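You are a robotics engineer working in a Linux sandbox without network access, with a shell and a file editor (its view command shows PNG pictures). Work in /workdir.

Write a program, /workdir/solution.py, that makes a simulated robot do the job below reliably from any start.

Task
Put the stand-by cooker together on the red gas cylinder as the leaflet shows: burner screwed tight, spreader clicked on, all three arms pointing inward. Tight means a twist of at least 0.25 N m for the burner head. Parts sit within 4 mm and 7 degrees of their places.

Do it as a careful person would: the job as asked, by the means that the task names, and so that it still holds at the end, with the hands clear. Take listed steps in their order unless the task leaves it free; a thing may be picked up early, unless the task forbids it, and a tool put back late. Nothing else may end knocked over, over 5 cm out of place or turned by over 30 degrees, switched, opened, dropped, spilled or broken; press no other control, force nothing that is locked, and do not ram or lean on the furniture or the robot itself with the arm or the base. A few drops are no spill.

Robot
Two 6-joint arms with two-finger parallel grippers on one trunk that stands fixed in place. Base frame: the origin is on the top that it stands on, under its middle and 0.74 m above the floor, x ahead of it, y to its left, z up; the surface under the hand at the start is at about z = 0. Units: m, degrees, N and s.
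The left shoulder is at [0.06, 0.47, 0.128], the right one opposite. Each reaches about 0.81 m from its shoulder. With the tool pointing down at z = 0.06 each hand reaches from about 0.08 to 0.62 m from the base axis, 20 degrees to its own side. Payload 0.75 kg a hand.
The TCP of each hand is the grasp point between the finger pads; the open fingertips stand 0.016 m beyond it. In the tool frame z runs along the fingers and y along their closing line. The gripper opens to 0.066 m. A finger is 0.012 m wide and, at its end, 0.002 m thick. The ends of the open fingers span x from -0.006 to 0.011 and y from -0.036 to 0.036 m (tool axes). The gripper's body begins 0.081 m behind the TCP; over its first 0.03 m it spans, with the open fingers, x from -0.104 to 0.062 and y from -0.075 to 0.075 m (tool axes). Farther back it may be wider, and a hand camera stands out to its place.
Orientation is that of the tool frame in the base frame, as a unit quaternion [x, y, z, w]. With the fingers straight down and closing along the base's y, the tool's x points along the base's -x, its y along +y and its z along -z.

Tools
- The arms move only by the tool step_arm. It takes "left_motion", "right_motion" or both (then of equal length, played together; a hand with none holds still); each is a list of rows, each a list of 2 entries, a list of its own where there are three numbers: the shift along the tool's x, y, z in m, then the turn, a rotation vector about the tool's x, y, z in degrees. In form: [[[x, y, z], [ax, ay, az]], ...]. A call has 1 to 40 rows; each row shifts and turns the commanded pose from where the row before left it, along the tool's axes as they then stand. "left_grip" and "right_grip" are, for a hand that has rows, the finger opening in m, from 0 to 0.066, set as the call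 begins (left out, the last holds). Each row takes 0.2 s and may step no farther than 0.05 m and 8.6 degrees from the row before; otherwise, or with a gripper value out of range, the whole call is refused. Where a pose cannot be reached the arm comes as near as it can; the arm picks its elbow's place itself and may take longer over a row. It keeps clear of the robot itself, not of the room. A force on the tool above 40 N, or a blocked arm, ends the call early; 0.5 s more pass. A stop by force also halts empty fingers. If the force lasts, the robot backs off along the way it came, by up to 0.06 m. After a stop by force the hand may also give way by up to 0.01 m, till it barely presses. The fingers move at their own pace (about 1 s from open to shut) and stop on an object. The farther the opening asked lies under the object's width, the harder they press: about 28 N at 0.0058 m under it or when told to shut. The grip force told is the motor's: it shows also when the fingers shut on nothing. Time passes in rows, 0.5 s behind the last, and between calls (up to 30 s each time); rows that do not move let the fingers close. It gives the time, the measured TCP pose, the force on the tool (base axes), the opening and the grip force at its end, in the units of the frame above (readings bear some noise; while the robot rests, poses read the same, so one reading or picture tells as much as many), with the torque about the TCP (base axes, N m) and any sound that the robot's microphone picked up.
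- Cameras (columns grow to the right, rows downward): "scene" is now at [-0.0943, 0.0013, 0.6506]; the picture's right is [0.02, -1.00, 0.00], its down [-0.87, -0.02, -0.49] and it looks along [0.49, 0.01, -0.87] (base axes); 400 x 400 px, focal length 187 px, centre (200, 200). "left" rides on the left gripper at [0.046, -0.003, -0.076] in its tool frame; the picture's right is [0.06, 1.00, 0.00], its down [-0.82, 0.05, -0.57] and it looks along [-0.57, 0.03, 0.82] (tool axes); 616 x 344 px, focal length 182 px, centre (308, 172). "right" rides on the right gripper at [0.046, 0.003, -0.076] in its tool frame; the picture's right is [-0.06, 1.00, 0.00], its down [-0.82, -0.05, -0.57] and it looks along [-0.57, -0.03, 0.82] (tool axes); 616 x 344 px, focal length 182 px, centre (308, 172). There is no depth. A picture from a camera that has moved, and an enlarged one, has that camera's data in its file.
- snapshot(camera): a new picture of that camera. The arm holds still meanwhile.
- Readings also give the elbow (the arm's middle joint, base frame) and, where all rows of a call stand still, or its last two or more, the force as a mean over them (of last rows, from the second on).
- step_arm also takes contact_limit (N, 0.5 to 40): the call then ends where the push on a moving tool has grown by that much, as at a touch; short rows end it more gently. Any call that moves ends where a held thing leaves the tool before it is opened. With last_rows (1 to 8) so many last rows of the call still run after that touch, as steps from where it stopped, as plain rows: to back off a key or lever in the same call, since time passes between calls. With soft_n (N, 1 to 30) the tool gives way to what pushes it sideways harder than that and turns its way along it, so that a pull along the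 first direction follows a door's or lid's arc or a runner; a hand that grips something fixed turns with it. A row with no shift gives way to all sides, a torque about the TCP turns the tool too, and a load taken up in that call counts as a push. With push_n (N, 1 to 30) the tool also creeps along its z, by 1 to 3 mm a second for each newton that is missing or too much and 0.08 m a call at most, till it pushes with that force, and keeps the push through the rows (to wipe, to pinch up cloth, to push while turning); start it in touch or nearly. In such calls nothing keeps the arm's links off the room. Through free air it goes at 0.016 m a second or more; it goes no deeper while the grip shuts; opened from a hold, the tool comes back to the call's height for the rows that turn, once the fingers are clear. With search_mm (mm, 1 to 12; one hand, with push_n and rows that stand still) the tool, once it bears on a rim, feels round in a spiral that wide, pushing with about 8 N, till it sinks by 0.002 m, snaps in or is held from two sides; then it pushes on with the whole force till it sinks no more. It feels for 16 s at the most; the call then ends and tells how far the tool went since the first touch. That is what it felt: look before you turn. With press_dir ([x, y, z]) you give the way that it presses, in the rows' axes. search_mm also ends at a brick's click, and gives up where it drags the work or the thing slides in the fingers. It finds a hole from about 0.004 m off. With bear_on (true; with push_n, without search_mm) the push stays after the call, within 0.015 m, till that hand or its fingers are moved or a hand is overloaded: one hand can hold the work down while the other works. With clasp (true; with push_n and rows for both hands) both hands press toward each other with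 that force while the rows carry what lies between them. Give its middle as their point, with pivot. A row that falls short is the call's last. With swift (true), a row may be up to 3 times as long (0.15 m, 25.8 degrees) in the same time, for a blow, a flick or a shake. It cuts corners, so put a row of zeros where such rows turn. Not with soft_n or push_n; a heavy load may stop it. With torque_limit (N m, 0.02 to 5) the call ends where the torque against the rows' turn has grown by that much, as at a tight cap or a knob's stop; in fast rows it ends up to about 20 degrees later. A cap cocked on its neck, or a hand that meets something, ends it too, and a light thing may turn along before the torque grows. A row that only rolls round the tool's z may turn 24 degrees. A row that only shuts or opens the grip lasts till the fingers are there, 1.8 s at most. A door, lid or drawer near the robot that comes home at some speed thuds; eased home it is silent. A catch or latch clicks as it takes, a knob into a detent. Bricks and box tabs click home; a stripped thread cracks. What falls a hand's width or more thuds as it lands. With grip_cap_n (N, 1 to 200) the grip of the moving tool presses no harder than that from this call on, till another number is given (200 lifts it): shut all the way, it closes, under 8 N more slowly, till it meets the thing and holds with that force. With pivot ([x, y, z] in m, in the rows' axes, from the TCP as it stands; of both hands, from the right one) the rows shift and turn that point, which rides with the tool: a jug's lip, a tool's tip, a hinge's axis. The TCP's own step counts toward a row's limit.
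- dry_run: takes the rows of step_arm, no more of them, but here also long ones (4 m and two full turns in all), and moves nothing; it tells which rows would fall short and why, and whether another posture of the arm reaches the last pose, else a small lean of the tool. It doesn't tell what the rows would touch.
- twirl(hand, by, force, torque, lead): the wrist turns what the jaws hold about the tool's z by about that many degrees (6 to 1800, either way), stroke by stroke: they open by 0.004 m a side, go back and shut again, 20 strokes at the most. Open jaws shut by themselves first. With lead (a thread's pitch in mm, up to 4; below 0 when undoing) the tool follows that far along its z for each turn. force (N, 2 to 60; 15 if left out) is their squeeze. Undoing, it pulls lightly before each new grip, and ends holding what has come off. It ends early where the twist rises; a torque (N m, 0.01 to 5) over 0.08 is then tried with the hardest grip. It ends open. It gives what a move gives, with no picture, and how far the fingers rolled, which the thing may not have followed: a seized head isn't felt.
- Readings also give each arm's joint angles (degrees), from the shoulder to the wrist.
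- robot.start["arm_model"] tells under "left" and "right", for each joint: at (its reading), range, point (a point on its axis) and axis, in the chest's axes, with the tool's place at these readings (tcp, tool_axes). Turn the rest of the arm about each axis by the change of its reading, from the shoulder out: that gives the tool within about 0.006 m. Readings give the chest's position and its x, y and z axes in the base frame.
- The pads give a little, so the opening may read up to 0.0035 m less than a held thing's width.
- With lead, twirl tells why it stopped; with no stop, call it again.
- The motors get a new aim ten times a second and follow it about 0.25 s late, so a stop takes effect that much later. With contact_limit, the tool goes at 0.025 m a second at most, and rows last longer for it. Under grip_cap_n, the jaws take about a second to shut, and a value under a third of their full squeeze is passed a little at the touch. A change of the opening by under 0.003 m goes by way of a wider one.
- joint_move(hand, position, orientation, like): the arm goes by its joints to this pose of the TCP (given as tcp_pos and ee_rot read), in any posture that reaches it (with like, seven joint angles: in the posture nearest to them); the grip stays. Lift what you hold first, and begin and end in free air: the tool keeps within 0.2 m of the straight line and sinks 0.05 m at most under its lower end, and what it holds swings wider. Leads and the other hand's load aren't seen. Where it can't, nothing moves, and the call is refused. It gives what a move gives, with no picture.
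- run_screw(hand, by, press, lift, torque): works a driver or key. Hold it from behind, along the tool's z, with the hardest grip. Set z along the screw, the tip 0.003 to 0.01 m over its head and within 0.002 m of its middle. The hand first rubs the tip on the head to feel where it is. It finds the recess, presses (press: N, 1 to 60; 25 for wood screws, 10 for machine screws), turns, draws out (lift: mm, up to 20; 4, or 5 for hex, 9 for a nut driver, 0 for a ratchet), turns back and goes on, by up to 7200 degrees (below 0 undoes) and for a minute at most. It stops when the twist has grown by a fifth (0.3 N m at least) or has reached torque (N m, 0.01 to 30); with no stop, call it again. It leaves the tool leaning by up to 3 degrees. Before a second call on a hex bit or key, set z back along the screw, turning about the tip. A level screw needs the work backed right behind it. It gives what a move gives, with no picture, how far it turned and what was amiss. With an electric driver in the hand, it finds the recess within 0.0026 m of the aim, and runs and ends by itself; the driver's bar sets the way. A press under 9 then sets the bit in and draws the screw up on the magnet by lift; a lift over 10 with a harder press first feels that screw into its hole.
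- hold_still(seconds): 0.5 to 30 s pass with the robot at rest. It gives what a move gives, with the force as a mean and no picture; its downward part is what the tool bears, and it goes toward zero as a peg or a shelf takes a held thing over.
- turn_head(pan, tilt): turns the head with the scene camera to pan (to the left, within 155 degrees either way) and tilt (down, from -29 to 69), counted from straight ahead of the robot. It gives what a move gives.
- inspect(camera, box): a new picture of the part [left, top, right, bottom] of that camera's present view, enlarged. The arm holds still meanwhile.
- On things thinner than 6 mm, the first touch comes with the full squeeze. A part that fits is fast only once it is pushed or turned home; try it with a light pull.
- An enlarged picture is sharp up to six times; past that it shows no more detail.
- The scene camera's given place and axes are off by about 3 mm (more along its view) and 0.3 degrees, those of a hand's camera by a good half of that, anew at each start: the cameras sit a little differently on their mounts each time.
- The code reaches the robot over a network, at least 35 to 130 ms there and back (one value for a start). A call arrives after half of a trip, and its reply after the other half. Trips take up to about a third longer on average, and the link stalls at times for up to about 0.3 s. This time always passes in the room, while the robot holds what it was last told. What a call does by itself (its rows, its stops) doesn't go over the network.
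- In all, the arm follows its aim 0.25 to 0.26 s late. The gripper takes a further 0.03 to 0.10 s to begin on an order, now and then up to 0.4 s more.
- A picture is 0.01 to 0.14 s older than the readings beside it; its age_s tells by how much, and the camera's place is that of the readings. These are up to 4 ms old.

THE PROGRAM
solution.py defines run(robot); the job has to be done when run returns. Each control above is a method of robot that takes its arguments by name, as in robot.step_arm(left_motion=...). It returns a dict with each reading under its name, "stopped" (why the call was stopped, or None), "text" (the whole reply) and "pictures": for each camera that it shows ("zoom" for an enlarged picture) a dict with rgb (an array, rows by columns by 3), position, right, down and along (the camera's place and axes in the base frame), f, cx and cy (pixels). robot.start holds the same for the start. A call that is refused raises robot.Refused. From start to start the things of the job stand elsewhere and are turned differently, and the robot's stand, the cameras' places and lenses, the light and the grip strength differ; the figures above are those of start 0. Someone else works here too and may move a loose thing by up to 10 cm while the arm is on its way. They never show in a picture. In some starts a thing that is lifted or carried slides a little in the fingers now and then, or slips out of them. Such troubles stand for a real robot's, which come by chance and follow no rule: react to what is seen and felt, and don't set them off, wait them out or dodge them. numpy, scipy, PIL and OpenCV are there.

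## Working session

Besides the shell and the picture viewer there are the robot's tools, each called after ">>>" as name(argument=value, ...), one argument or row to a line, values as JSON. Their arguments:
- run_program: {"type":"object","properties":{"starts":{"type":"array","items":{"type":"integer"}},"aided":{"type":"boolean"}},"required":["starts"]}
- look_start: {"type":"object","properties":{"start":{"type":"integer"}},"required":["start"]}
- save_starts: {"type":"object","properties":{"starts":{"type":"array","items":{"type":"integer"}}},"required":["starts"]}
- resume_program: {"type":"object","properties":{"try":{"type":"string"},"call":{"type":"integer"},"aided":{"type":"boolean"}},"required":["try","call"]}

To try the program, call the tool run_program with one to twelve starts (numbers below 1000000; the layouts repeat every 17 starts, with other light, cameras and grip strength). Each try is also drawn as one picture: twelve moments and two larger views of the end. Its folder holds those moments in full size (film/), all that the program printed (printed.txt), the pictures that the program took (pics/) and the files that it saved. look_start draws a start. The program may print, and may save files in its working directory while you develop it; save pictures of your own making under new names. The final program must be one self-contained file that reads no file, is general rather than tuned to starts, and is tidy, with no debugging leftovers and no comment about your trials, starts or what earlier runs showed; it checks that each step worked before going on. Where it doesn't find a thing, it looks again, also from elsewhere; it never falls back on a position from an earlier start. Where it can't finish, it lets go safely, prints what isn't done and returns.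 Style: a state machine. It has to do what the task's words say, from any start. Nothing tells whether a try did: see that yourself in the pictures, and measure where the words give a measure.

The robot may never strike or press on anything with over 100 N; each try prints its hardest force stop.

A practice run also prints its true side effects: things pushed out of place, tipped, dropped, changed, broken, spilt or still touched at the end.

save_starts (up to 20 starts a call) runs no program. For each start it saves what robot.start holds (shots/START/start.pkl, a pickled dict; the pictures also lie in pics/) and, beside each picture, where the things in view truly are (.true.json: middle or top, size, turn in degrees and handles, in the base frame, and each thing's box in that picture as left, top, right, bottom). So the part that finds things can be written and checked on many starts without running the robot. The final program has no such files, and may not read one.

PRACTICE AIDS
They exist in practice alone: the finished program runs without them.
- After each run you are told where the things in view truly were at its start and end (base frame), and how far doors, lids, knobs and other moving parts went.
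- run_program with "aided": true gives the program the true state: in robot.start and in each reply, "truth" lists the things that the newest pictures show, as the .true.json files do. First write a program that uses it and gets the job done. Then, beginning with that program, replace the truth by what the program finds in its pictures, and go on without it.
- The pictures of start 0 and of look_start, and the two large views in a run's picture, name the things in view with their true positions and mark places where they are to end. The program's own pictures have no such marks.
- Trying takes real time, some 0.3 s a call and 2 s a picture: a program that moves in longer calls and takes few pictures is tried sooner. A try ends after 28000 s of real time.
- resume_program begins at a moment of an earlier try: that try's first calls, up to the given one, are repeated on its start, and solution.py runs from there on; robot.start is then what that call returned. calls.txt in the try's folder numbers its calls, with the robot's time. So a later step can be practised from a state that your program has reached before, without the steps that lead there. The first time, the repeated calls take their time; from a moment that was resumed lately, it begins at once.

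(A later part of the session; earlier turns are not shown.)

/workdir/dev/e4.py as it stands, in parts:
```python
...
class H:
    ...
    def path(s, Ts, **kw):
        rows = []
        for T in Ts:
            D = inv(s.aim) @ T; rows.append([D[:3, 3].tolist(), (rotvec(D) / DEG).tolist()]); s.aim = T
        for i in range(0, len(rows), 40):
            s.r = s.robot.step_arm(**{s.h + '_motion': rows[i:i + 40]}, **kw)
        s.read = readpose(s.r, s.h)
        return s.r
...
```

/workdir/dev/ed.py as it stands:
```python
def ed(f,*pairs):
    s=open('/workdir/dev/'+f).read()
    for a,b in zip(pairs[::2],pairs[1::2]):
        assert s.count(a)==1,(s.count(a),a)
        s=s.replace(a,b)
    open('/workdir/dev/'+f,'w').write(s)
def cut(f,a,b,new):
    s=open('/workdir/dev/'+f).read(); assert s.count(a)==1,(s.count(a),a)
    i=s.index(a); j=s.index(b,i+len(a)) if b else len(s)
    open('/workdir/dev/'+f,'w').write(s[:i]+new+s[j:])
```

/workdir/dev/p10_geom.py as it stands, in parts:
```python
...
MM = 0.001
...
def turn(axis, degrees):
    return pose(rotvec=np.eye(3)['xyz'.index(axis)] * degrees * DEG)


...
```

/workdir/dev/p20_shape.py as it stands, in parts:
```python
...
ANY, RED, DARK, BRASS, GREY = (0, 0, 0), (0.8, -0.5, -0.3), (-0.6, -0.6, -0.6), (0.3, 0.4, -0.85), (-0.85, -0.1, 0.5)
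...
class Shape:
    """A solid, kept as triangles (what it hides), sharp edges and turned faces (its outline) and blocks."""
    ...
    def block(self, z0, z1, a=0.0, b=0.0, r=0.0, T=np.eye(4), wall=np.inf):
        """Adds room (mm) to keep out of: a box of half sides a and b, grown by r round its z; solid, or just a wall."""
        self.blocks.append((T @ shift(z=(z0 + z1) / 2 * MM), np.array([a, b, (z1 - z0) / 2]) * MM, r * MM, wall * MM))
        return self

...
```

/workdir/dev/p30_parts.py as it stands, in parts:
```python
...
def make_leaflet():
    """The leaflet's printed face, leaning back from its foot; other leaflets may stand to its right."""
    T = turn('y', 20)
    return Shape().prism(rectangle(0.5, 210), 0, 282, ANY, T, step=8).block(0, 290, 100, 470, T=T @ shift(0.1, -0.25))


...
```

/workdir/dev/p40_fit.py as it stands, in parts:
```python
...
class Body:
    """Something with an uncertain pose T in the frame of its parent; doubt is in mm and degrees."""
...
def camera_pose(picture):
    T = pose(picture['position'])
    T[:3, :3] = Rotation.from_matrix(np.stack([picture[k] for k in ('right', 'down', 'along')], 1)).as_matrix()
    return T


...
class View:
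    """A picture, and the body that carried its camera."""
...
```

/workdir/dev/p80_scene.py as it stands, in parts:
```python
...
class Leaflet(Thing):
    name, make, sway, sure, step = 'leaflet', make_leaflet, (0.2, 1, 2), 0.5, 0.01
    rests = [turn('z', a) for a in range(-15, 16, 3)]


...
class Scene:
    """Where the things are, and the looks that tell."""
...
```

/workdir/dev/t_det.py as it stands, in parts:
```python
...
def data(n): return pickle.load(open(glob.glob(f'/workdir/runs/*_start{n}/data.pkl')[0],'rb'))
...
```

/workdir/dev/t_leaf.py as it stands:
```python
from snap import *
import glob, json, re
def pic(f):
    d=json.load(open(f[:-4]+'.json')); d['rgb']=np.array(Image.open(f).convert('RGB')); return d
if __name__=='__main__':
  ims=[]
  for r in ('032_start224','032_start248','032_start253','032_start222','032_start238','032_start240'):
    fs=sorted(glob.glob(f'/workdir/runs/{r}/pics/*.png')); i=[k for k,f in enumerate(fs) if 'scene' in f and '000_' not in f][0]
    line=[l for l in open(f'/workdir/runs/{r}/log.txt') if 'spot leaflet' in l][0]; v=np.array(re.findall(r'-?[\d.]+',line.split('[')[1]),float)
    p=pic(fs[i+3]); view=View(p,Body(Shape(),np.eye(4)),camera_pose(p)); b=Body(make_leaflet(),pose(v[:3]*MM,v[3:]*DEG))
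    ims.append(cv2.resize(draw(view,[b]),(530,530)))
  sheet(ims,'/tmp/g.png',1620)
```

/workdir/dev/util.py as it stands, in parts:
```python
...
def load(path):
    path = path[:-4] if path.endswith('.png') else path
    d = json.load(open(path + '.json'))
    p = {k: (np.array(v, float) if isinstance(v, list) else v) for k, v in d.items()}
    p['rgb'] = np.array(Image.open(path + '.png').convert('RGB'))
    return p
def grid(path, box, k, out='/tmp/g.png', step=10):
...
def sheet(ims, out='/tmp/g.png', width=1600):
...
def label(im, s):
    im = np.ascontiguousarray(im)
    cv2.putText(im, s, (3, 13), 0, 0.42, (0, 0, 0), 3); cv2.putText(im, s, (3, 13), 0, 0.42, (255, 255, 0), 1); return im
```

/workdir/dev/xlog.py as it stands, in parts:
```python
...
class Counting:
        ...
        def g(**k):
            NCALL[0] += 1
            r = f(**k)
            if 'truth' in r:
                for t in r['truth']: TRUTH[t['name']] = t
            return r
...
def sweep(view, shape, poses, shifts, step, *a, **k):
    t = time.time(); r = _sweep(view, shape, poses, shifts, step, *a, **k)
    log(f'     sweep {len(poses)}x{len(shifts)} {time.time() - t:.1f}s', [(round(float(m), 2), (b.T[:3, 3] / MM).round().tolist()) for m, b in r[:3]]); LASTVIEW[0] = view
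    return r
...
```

```bash
cd /workdir/dev; python3 - <<'E'
from ed import *
ed('p30_parts.py',"T = turn('y', 20)","T = turn('y', 30)","0, 282, ANY, T, step=8).block(0, 290,","0, 300, ANY, T, step=8).block(0, 303,")
ed('p80_scene.py',"""    name, make, sway, sure, step = 'leaflet', make_leaflet, (0.2, 1, 2), 0.5, 0.01
""","""    name, make, sway, step, region = 'leaflet', make_leaflet, (0.2, 0.3, 2), 0.01, ((0.54, 0.08), (0.17, 0.3))
""")
E
cat > t_leaf4.py <<'E'
from t_leaf import *
import types
for f in sorted(glob.glob('/workdir/runs/*_start1[78]?/data.pkl')):
    d=pickle.load(open(f,'rb')); sc=Scene(); v=View(d['whole'],Body(Shape(),np.eye(4)),camera_pose(d['whole'])); L=sc.leaflet
    (x,y),(a,b)=L.region
    r=sweep(v,L.shape,L.rests,grid((a,L.step),(b,L.step),(0,1))+[x,y,0],L.step,((4,4,0),L.sway),level=True)
    print(f[-18:-9],[(round(m,2),(b.T[:2,3]/MM).round().tolist()) for m,b in r[:4]])
E
python3 t_leaf4.py; cd ../runs/034_start224; ls pics | grep png | tr '\n' ' ' | cut -c1300-2000; python3 - <<'E'
import sys; sys.path.insert(0,'/workdir/dev')
from util import *
sheet([label(load(f)['rgb'],f[-12:]) for f in sorted(glob.glob('pics/2[78]*_zoom.png'))[-10:]],'/tmp/g.png',1620)
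E
```

```text
_start170 [(np.float64(0.71), [568.0, 93.0]), (np.float64(0.7), [569.0, 94.0]), (np.float64(0.63), [564.0, 90.0]), (np.float64(0.55), [559.0, -131.0])]
_start171 [(np.float64(0.81), [502.0, 217.0]), (np.float64(0.77), [504.0, 218.0]), (np.float64(0.77), [497.0, 216.0]), (np.float64(0.57), [483.0, 222.0])]
_start172 [(np.float64(0.87), [512.0, 93.0]), (np.float64(0.86), [510.0, 91.0]), (np.float64(0.71), [505.0, 87.0]), (np.float64(0.53), [508.0, -90.0])]
_start173 [(np.float64(0.75), [569.0, -3.0]), (np.float64(0.73), [570.0, -2.0]), (np.float64(0.53), [578.0, -210.0]), (np.float64(0.51), [557.0, -14.0])]
_start174 [(np.float64(0.74), [515.0, -24.0]), (np.float64(0.72), [516.0, -25.0]), (np.float64(0.52), [499.0, -38.0]), (np.float64(0.5), [517.0, 9.0])]
_start175 [(np.float64(0.81), [564.0, 117.0]), (np.float64(0.81), [562.0, 116.0]), (np.float64(0.81), [561.0, 113.0]), (np.float64(0.53), [569.0, -95.0])]
_start176 [(np.float64(0.8), [513.0, -21.0]), (np.float64(0.79), [514.0, -19.0]), (np.float64(0.76), [509.0, -25.0]), (np.float64(0.49), [513.0, -49.0])]
_start177 [(np.float64(0.82), [508.0, 28.0]), (np.float64(0.82), [510.0, 29.0]), (np.float64(0.79), [505.0, 25.0]), (np.float64(0.66), [503.0, -85.0])]
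_start178 [(np.float64(0.82), [565.0, -6.0]), (np.float64(0.81), [566.0, -4.0]), (np.float64(0.79), [562.0, -8.0]), (np.float64(0.55), [563.0, -189.0])]
_start179 [(np.float64(0.87), [553.0, -44.0]), (np.float64(0.73), [547.0, -49.0]), (np.float64(0.65), [548.0, -130.0]), (np.float64(0.54), [560.0, -147.0])]
_start180 [(np.float64(0.83), [569.0, 202.0]), (np.float64(0.82), [569.0, 204.0]), (np.float64(0.81), [570.0, 204.0]), (np.float64(0.81), [566.0, 199.0])]
_start181 [(np.float64(0.78), [550.0, 29.0]), (np.float64(0.7), [545.0, 26.0]), (np.float64(0.7), [549.0, -83.0]), (np.float64(0.5), [550.0, 2.0])]
_start182 [(np.float64(0.86), [492.0, 63.0]), (np.float64(0.83), [490.0, 61.0]), (np.float64(0.56), [494.0, -136.0]), (np.float64(0.53), [493.0, -54.0])]
_start183 [(np.float64(0.82), [578.0, 129.0]), (np.float64(0.8), [577.0, 127.0]), (np.float64(0.52), [577.0, 99.0]), (np.float64(0.5), [578.0, 164.0])]
_start184 [(np.float64(0.84), [497.0, -27.0]), (np.float64(0.82), [499.0, -25.0]), (np.float64(0.76), [493.0, -29.0]), (np.float64(0.64), [499.0, -131.0])]
_start185 [(np.float64(0.75), [445.0, 100.0]), (np.float64(0.74), [446.0, 101.0]), (np.float64(0.66), [440.0, 95.0]), (np.float64(0.51), [446.0, 74.0])]
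_start186 [(np.float64(0.8), [551.0, 7.0]), (np.float64(0.79), [552.0, 8.0]), (np.float64(0.64), [543.0, 0.0]), (np.float64(0.59), [551.0, -139.0])]
 287_zoom.png 288_zoom.png 289_zoom.png 291_zoom.png 294_zoom.png 296_zoom.png 300_zoom.png 308_scene.png 309_zoom.png 310_zoom.png 311_zoom.png 312_zoom.png 313_zoom.png 314_zoom.png 315_zoom.png 316_zoom.png 317_zoom.png 318_zoom.png 320_left.png 322_left.png 325_left.png 328_right.png 331_left.png 332_zoom.png 334_left.png 338_right.png 339_zoom.png 344_scene.png 345_zoom.png 346_zoom.png 347_zoom.png 348_zoom.png 349_zoom.png 350_zoom.png 351_zoom.png 352_zoom.png 353_zoom.png 354_zoom.png 355_zoom.png 356_zoom.png 358_left.png 360_left.png 363_left.png 366_right.png 369_left.png 370_zoom.png 372_left.png 376_right.png 377_zoom.png 382_scene.png 383_zoom.png 384_zoom.png 385_zoom.png 386_
```

View /tmp/g.png

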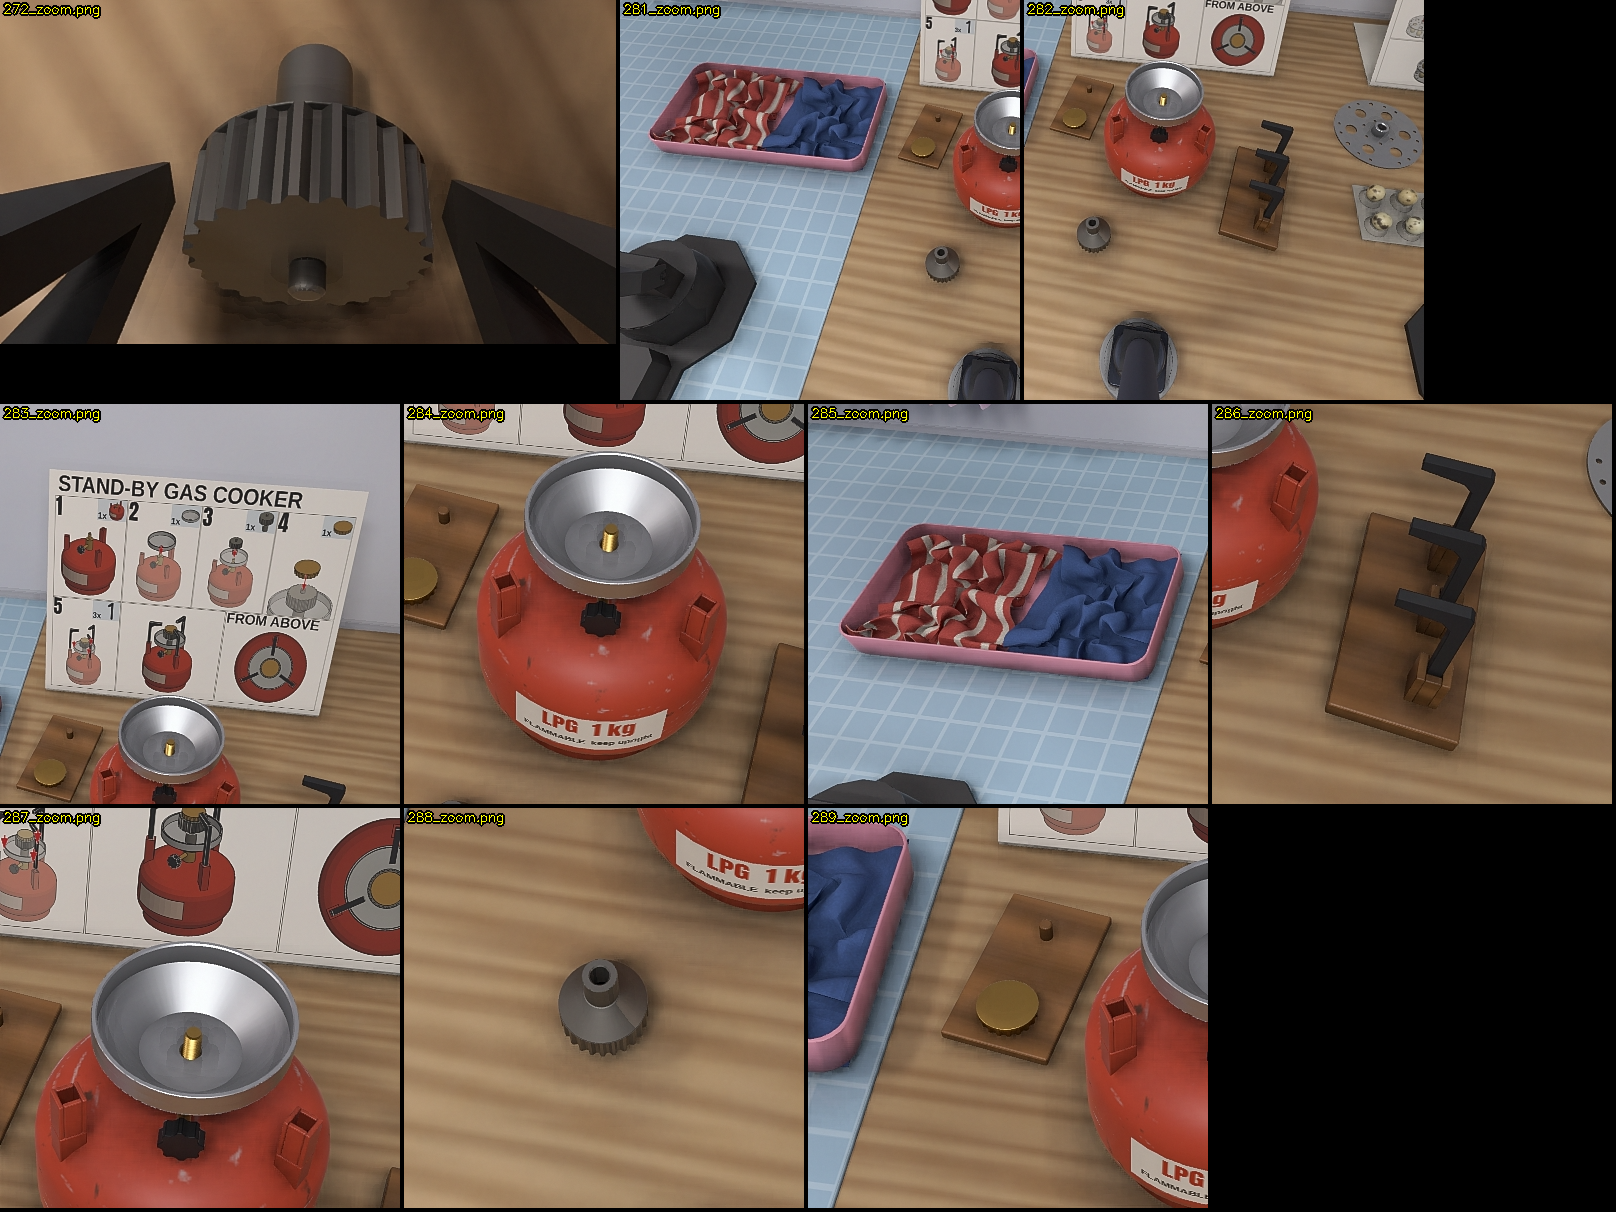

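```bash
cd /workdir; ls; ls dev; wc -l dev/p*.py; ls runs | tail -20
```

```text
dev
pics
runs
shots
solution.py
start0
all.py
base.py
build.sh
e1.py
e2.py
e3.py
e4.py
e5.py
ed.py
h0.py
lg.sh
mates.py
mont.py
old
p10_geom.py
p20_shape.py
p30_parts.py
p40_fit.py
p50_kin.py
p60_hand.py
p70_plan.py
p80_scene.py
p90_moves.py
p95_job.py
pm.py
snap.py
t1.py
t2.py
t_det.py
t_det2.py
t_det3.py
t_det4.py
t_drop.py
t_hole.py
t_leaf.py
t_leaf2.py
t_leaf3.py
t_leaf4.py
t_lie.py
t_plan.py
t_rand.py
t_reach.py
t_tray.py
t_tray2.py
t_tune.py
t_tune2.py
t_tune3.py
tp.sh
util.py
vs.py
x0.py
x1.py
x2.py
x3.py
x4.py
x5.py
xlog.py
xres.py
    97 dev/p10_geom.py
   174 dev/p20_shape.py
    85 dev/p30_parts.py
   317 dev/p40_fit.py
    60 dev/p50_kin.py
   266 dev/p60_hand.py
    85 dev/p70_plan.py
   415 dev/p80_scene.py
   176 dev/p90_moves.py
   459 dev/p95_job.py
    13 dev/pm.py
  2147 total
031_start229
031_start230
031_start232
031_start233
031_start234
031_start235
032_start222
032_start224
032_start229
032_start230
032_start232
032_start234
032_start235
032_start237
032_start238
032_start240
032_start248
032_start253
033_start238
034_start224
```

```bash
cd /workdir/dev; cat p10_geom.py p20_shape.py p30_parts.py
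```

```text
"""Puts the stand-by gas cooker together: wind shield, burner head, flame spreader, three arms.

The program is a state machine (see Job).  Parts and hands are located by fitting the outlines of
their shapes to the edges in the pictures of the three cameras.  Lengths are in metres.
"""
import heapq
import itertools
import re
from collections import Counter, namedtuple

import cv2
import numpy as np
from scipy.optimize import least_squares
from scipy.spatial import ConvexHull
from scipy.spatial.transform import Rotation

MM = 0.001
DEG = np.pi / 180
UP = np.array([0.0, 0.0, 1.0])


# ---------------------------------------------------------------------------- poses

def pose(p=(0, 0, 0), rotvec=(0, 0, 0)):
    T = np.eye(4)
    T[:3, :3] = cv2.Rodrigues(np.array(rotvec, float))[0]
    T[:3, 3] = p
    return T


def shift(x=0.0, y=0.0, z=0.0):
    return pose((x, y, z))


def turn(axis, degrees):
    return pose(rotvec=np.eye(3)['xyz'.index(axis)] * degrees * DEG)


def inv(T):
    U = np.eye(4)
    U[:3, :3] = T[:3, :3].T
    U[:3, 3] = -T[:3, :3].T @ T[:3, 3]
    return U


def apply(T, points):
    return np.asarray(points) @ T[:3, :3].T + T[:3, 3]


def rotvec(T):
    return Rotation.from_matrix(T[:3, :3]).as_rotvec()


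def unit(v):
    return v / (np.linalg.norm(v, axis=-1, keepdims=True) + 1e-12)


def dot(a, b):
    return (a * b).sum(-1)


def angle(a, b):
    return np.arccos(np.clip(dot(unit(a), unit(b)), -1, 1)) / DEG


def heading(v):
    return np.arctan2(v[1], v[0]) / DEG


def wrap(degrees, period=360):
    return (degrees + period / 2) % period - period / 2


def aligning(a, b):
    """The least rotation that takes direction a to direction b."""
    axis = np.cross(a, b)
    if np.linalg.norm(axis) < 1e-9:
        axis = np.cross(a, [0.6, 0.8, 0.1])
    return pose(rotvec=unit(axis) * angle(a, b) * DEG)


def about(point, T):
    """The rotation T, made about a point."""
    return pose(point) @ T @ pose(-np.asarray(point))


def gap(A, B):
    """Distance and angle (degrees) between two poses."""
    return np.linalg.norm(A[:3, 3] - B[:3, 3]), np.linalg.norm(rotvec(inv(A) @ B)) / DEG


def between(A, B, share):
    T = A @ pose(rotvec=rotvec(inv(A) @ B) * share)
    T[:3, 3] = A[:3, 3] + share * (B[:3, 3] - A[:3, 3])
    return T


# ---------------------------------------------------------------------------- shapes

# The way in which the colour changes on stepping from the background onto a part.
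ANY, RED, DARK, BRASS, GREY = (0, 0, 0), (0.8, -0.5, -0.3), (-0.6, -0.6, -0.6), (0.3, 0.4, -0.85), (-0.85, -0.1, 0.5)
# Hues, as the ranges of log(red / green) and log(green / blue).
GREY_HUE, BRASS_HUE = ((-0.2, 0.25), (-0.15, 0.19)), ((0.0, 0.5), (0.45, 2.0))


class Shape:
    """A solid, kept as triangles (what it hides), sharp edges and turned faces (its outline) and blocks."""

    def __init__(self, hue=None):
        self.hue = hue
        self.triangles = np.zeros((0, 3, 3))
        self.edges = np.zeros((0, 17))  # point, tangent, two face normals, tone, convex, weight
        self.turned = []
        self.blocks = []

    def block(self, z0, z1, a=0.0, b=0.0, r=0.0, T=np.eye(4), wall=np.inf):
        """Adds room (mm) to keep out of: a box of half sides a and b, grown by r round its z; solid, or just a wall."""
        self.blocks.append((T @ shift(z=(z0 + z1) / 2 * MM), np.array([a, b, (z1 - z0) / 2]) * MM, r * MM, wall * MM))
        return self

    @property
    def corners(self):
        return self.triangles.reshape(-1, 3)

    @property
    def middle(self):
        return (self.corners.min(0) + self.corners.max(0)) / 2

    @property
    def skin(self):
        """Points spread over the solid's edges."""
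        return self.edges[np.unique(np.round(self.edges[:, :3] / 0.012), axis=0, return_index=True)[1], :3]

    def add(self, other, T):
        """Adds another shape at a pose."""
        self.triangles = np.vstack([self.triangles, apply(T, other.triangles)])
        e = other.edges
        self._add_edges(T, e[:, :3], e[:, 3:6], e[:, 6:9], e[:, 9:12], e[:, 12:15], e[:, 15:16], e[:, 16:])
        self.turned += [(T @ place, *rest) for place, *rest in other.turned]
        self.blocks += [(T @ place, *rest) for place, *rest in other.blocks]
        return self

    def _add_edges(self, T, points, tangents, n1, n2, tone, convex, weight):
        R, rows = T[:3, :3].T, np.ones((len(points), 1))
        self.edges = np.vstack([self.edges, np.hstack([
            apply(T, points), rows * tangents @ R, rows * n1 @ R, rows * n2 @ R,
            rows * tone, rows * convex, rows * weight])])

    def _add_line(self, T, a, b, n1, n2, tone, convex, weight, step):
        count = max(1, round(np.linalg.norm(b - a) / (step * MM)))
        s = (np.arange(count)[:, None] + 1) / (count + 1)
        self._add_edges(T, a + s * (b - a), unit(b - a), n1, n2, tone, convex, weight)

    def _add_quads(self, T, a, b, c, d):
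        quads = apply(T, np.stack([a, b, c, d], -2).reshape(-1, 4, 3))
        self.triangles = np.vstack([self.triangles, quads[:, [0, 1, 2]], quads[:, [0, 2, 3]]])

    def lathe(self, profile, tone, T=np.eye(4), step=1.5, weight=1.0, sides=24):
        """Adds a turned solid.  The profile (radius, height in mm) has the solid on its left."""
        profile = np.array(profile, float) * MM
        along = unit(np.diff(profile, axis=0))
        normals = along[:, ::-1] * [1, -1]

        def swept(rz, phi):
            return np.stack([rz[0] * np.cos(phi), rz[0] * np.sin(phi), rz[1] + 0 * phi], -1)

        rings = np.array([swept(p, np.linspace(0, 2 * np.pi, sides + 1)) for p in profile])
        self._add_quads(T, rings[:-1, :-1], rings[:-1, 1:], rings[1:, 1:], rings[1:, :-1])
        first, last = normals.copy(), normals.copy()
        for i in range(1, len(profile) - 1):
            if angle(normals[i - 1], normals[i]) < 25:
                last[i - 1] = first[i] = unit(normals[i - 1] + normals[i])
                continue
            phi = np.linspace(0, 2 * np.pi, max(20, int(2 * np.pi * profile[i, 0] / (step * MM))), endpoint=False)
            self._add_edges(T, swept(profile[i], phi), swept((1, 0), phi + np.pi / 2), swept(normals[i - 1], phi),
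                            swept(normals[i], phi), tone, along[i] @ normals[i - 1] < 0, weight)
        samples = []
        for i in range(len(along)):
            count = max(1, round(np.linalg.norm(profile[i + 1] - profile[i]) / (0.05 * step * MM)))
            s = (np.arange(count)[:, None] + 0.5) / count
            samples.append(np.hstack([profile[i] * (1 - s) + profile[i + 1] * s, first[i] * (1 - s) + last[i] * s]))
        self.turned.append((T, np.vstack(samples), tone, weight, step * MM))
        return self

    def prism(self, polygon, z0, z1, tone, T=np.eye(4), step=1.5, weight=1.0, caps=(0, 1), lid=None):
        """Adds a polygon (mm; solid on its left, seen whole from its first corner) drawn out along z.

        caps tells which ends have edges; a lid (a second polygon) makes the far end a ring."""
        low, high = (np.c_[polygon, np.full(len(polygon), z)] * MM for z in (z0, z1))
        low2, high2 = np.roll(low, -1, 0), np.roll(high, -1, 0)
        self._add_quads(T, low, low2, high2, high)
        if lid is None:
            for ring, ring2 in ((low, low2), (high, high2)):
                self._add_quads(T, ring, ring2, 0 * ring + ring[0], 0 * ring + ring[0])
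        elif len(lid):
            inner = np.c_[lid, np.full(len(lid), z1)] * MM
            self._add_quads(T, high, high2, np.roll(inner, -1, 0), inner)
        along = unit(low2 - low)
        normals = np.cross(along, UP)

        for i in range(len(polygon)):
            if angle(normals[i - 1], normals[i]) > 25:
                self._add_line(T, low[i], high[i], normals[i - 1], normals[i], tone, along[i] @ normals[i - 1] < 0, weight, step)
            if 0 in caps:
                self._add_line(T, low[i], low2[i], normals[i], -UP, tone, True, weight, step)
            if 1 in caps:
                self._add_line(T, high[i], high2[i], normals[i], UP, tone, True, weight, step)
        return self

    def hull(self, corners, tone, step=1.5, weight=1.0):
        """Adds the convex solid round some corners (mm)."""
        hull = ConvexHull(np.array(corners, float) * MM)
        self.triangles = np.vstack([self.triangles, hull.points[hull.simplices]])
        for i, neighbours in enumerate(hull.neighbors):
            for k, j in enumerate(neighbours):
                n1, n2 = hull.equations[[i, j], :3]
                if i < j and angle(n1, n2) > 25 and weight:
                    a, b = hull.points[np.delete(hull.simplices[i], k)]
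                    self._add_line(np.eye(4), a, b, n1, n2, tone, True, weight, step)
        return self

    def outline(self, eye):
        """The edges that face an eye: points, normals of their sight planes, tones and weights."""
        points, tangents, n1, n2, tones = (self.edges[:, k:k + 3] for k in range(0, 15, 3))
        convex, sight = self.edges[:, 15] > 0, unit(eye - points)
        front1, front2 = dot(n1, sight) > 0, dot(n2, sight) > 0
        planes = unit(np.cross(tangents, sight))
        planes *= np.where(dot(planes, n1 + n2) < 0, -1, 1)[:, None]
        rim = front1 != front2
        rows = [np.hstack([points, planes, tones * rim[:, None], self.edges[:, 16:] * np.where(rim, 1, 0.6)[:, None]])
                [np.where(convex, front1 | front2, front1 & front2)]]
        for T, samples, tone, weight, step in self.turned:
            x, y, z = apply(inv(T), eye)
            r, h, nr, nz = samples.T
            cos = (nr * r + nz * (h - z)) / (np.maximum(nr, 1e-9) * np.hypot(x, y) + 1e-12)
            r, h, nr, nz, cos = np.vstack([samples.T, cos])[:, (np.abs(cos) < 1) & (nr > 0.01)]
            half = np.arccos(cos)
            strides = np.sqrt(np.diff(r) ** 2 + np.diff(h) ** 2 + (np.diff(half) * r[1:]) ** 2)
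            spaced = np.nonzero(np.diff(np.round(np.cumsum(np.minimum(strides / step, 1)))))[0]
            r, h, nr, nz, half = (values[spaced] for values in (r, h, nr, nz, half))
            for side in (-1, 1):
                phi = np.arctan2(y, x) + side * half
                c, s, ones = np.cos(phi), np.sin(phi), np.ones((len(phi), 1))
                rows.append(np.hstack([apply(T, np.c_[r * c, r * s, h]), unit(np.c_[nr * c, nr * s, nz]) @ T[:3, :3].T,
                                       ones * tone, ones * weight]))
        rows = np.vstack(rows)
        return rows[rows[:, 9] > 0]


def rectangle(a, b):
    return [(-a, -b), (a, -b), (a, b), (-a, b)]


def hidden(points, triangles, margin=2 * MM):
    """Which points lie behind a triangle; both are in the frame of a camera."""
    triangles = triangles[triangles[:, :, 2].min(1) > 0.005]
    flat = (triangles[:, :, :2] / triangles[:, :, 2:]).astype(np.float32)
    spots = (points[:, :2] / points[:, 2:]).astype(np.float32)
    low, high = flat.min(1), flat.max(1)
    i, j = np.nonzero((spots[:, :1] >= low[:, 0]) & (spots[:, :1] <= high[:, 0])
                      & (spots[:, 1:] >= low[:, 1]) & (spots[:, 1:] <= high[:, 1]))
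    arms = flat[j] - spots[i, None]
    areas = arms[:, [1, 2, 0], 0] * arms[:, [2, 0, 1], 1] - arms[:, [1, 2, 0], 1] * arms[:, [2, 0, 1], 0]
    total = areas.sum(1, keepdims=True)
    shares = areas / np.where(np.abs(total) < 1e-12, np.nan, total)
    covers = (shares > -1e-4).all(1) & (dot(shares, 1 / triangles[j, :, 2]) * (points[i, 2] - margin) > 1)
    result = np.zeros(len(points), bool)
    result[i[covers]] = True
    return result


def make_cylinder():
    body = [(56, 14.4), (68, 17.8), (77.5, 22.1), (85.8, 25.9), (89.6, 33.1), (91, 42), (90.7, 85), (88.9, 96.4),
            (84.4, 104.5), (77.5, 111.4), (68.2, 117.5), (55.9, 121.6), (41.4, 124.9), (24, 126.8), (0, 127.5)]
    s = Shape().lathe(body, RED, step=2.5, weight=0.5, sides=32)
    s.lathe([(12, 126), (12, 158), (0, 158)], ANY, sides=12).lathe([(4.6, 158), (4.3, 178), (0, 178)], ANY, sides=8)
    return s.block(0, 102, r=90).block(0, 115, r=78).block(0, 126, r=56).block(0, 154, r=58).block(0, 178, r=12)


def make_socket():
    s = Shape().prism(rectangle(8.2, 7), 116, 158, RED, caps=(1,), lid=rectangle(5.5, 4.5)).block(100, 158, 8, 7)
    return s.prism(rectangle(5.5, 4.5)[::-1], 157, 158, ANY, caps=(1,), lid=(), weight=1.5)


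def make_shield():
    profile = [(6, 0), (28.5, 0), (56, 19), (56, 33), (54, 33), (54, 20), (28, 2), (6, 2), (6, 0)]
    return Shape(GREY_HUE).lathe(profile, GREY, step=2.5, sides=32).block(0, 12, r=42).block(10, 33, r=56, wall=4)


def make_head():
    profile = [(0, 0), (9.7, 0), (9.7, 25), (26, 37), (26, 57), (4, 57), (4, 63), (0, 63)]
    return Shape(GREY_HUE).lathe(profile, GREY).block(0, 63, r=4).block(0, 30, r=12).block(30, 57, r=24)


def make_spreader():
    s = Shape(BRASS_HUE).lathe([(0, 7), (4.5, 7), (4.5, 0), (20.4, 0), (20.4, 8.7)], BRASS, weight=0.5).block(0, 12, r=22)
    return s.lathe([(0, 8.7), (21.9, 8.7), (21.9, 11.6), (0, 11.6)], BRASS)


def make_arm():
    """A pot support arm: its foot at the origin, its bar along x."""
    profile = [(5, 94.5), (12.5, 101.3), (42, 106), (42, 115), (-1.7, 115), (-5, 111.7), (-5, 0), (5, 0)]
    s = Shape(GREY_HUE).prism(profile, -4, 4, DARK, turn('x', 90))
    return s.block(0, 115, 5, 4).block(103, 115, 23.5, 4, T=shift(18.5 * MM))


def make_holder():
    T = shift(14 * MM)
    s = Shape().prism(rectangle(45.7, 85.7), 0, 12, ANY, T, step=4, weight=0.5).block(0, 12, 45, 85, T=T)
    for y in (-55, 0, 55):
        T = shift(y=y * MM)
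        s.prism(rectangle(11, 10), 12, 51, ANY, T, step=2.5, weight=0.5, caps=(1,), lid=rectangle(5.5, 4.5))
        s.block(0, 51, 11, 10, T=T)
    return s


def make_leaflet():
    """The leaflet's printed face, leaning back from its foot; other leaflets may stand to its right."""
    T = turn('y', 30)
    return Shape().prism(rectangle(0.5, 210), 0, 300, ANY, T, step=8).block(0, 303, 100, 470, T=T @ shift(0.1, -0.25))


def make_tray():
    ways = [(np.cos(a), np.sin(a)) for a in (np.arange(16) + 0.5) * np.pi / 8]
    corners = [(np.sign(c) * 80 + r * c, np.sign(s) * 175 + r * s, z) for c, s in ways for r, z in ((15, 0), (25, 40))]
    return Shape().hull(corners, RED, step=8).block(0, 38, 80, 175, 21)


def make_stand():
    """The robot's own fixed parts: the head's pole and the arms' bases."""
    s = Shape().block(0, 700, r=30).block(0, 70, r=50)
    for y in (-0.47, 0.47):
        s.block(0, 150, r=60, T=shift(0.06, y)).block(0, 20, r=95, T=shift(0.06, y))
    return s


def make_fingers(width):
    s = Shape()
    tip = [(-2.2, 0.3, 1.3, 16.5), (7.9, 0.3, 1.3, 16.5), (19.4, 2.8, 21.4, -37), (-18.4, 3.9, 21.4, -37)]
    root = [(20, 4, 26, -36), (-19, 4, 23, -37), (27, 5, 29, -42), (27, 5, 29, -52), (-26, 5, 29, -52), (20, 6, 27, -72), (-20, 6, 27, -72)]
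    for side, (corners, weight) in itertools.product((-1, 1), ((tip, 1), (root, 0))):
        s.hull([(x, side * (y + width / 2 / MM), z) for x, *ys, z in corners for y in ys], DARK, 1.0, weight)
    s.edges = s.edges[s.edges[:, 2] > -30 * MM]
    return s


def hand_balls(width):
    """Balls (x, y, z, radius) in the tool's frame that take in the fingers, the gripper and its cameras."""
    levels = [(16, -3, 8, 2), (3, -7, 11, 6), (-10, -10, 14, 11), (-23, -14, 17, 16), (-37, -19, 20, 23), (-50, -26, 27, 29), (-68, -20, 20, 27)]
    fingers = [(x, side * (width / 2 / MM + y), z, 0) for z, x0, x1, thick in levels
               for x in (x0, (x0 + x1) / 2, x1) for y in (thick / 6, thick) for side in (-1, 1)]
    rail = [(0, y, -92, 21) for y in range(-60, 61, 20)]
    cameras = [(50, 0, -84, 14), (30, 0, -88, 10), (-80, -12, -120, 25), (-80, 12, -120, 25), (-45, 0, -130, 22)]
    return np.array(fingers + rail + cameras + [(0, 0, z, 36) for z in (-120, -145, -170, -200)]) * MM
```

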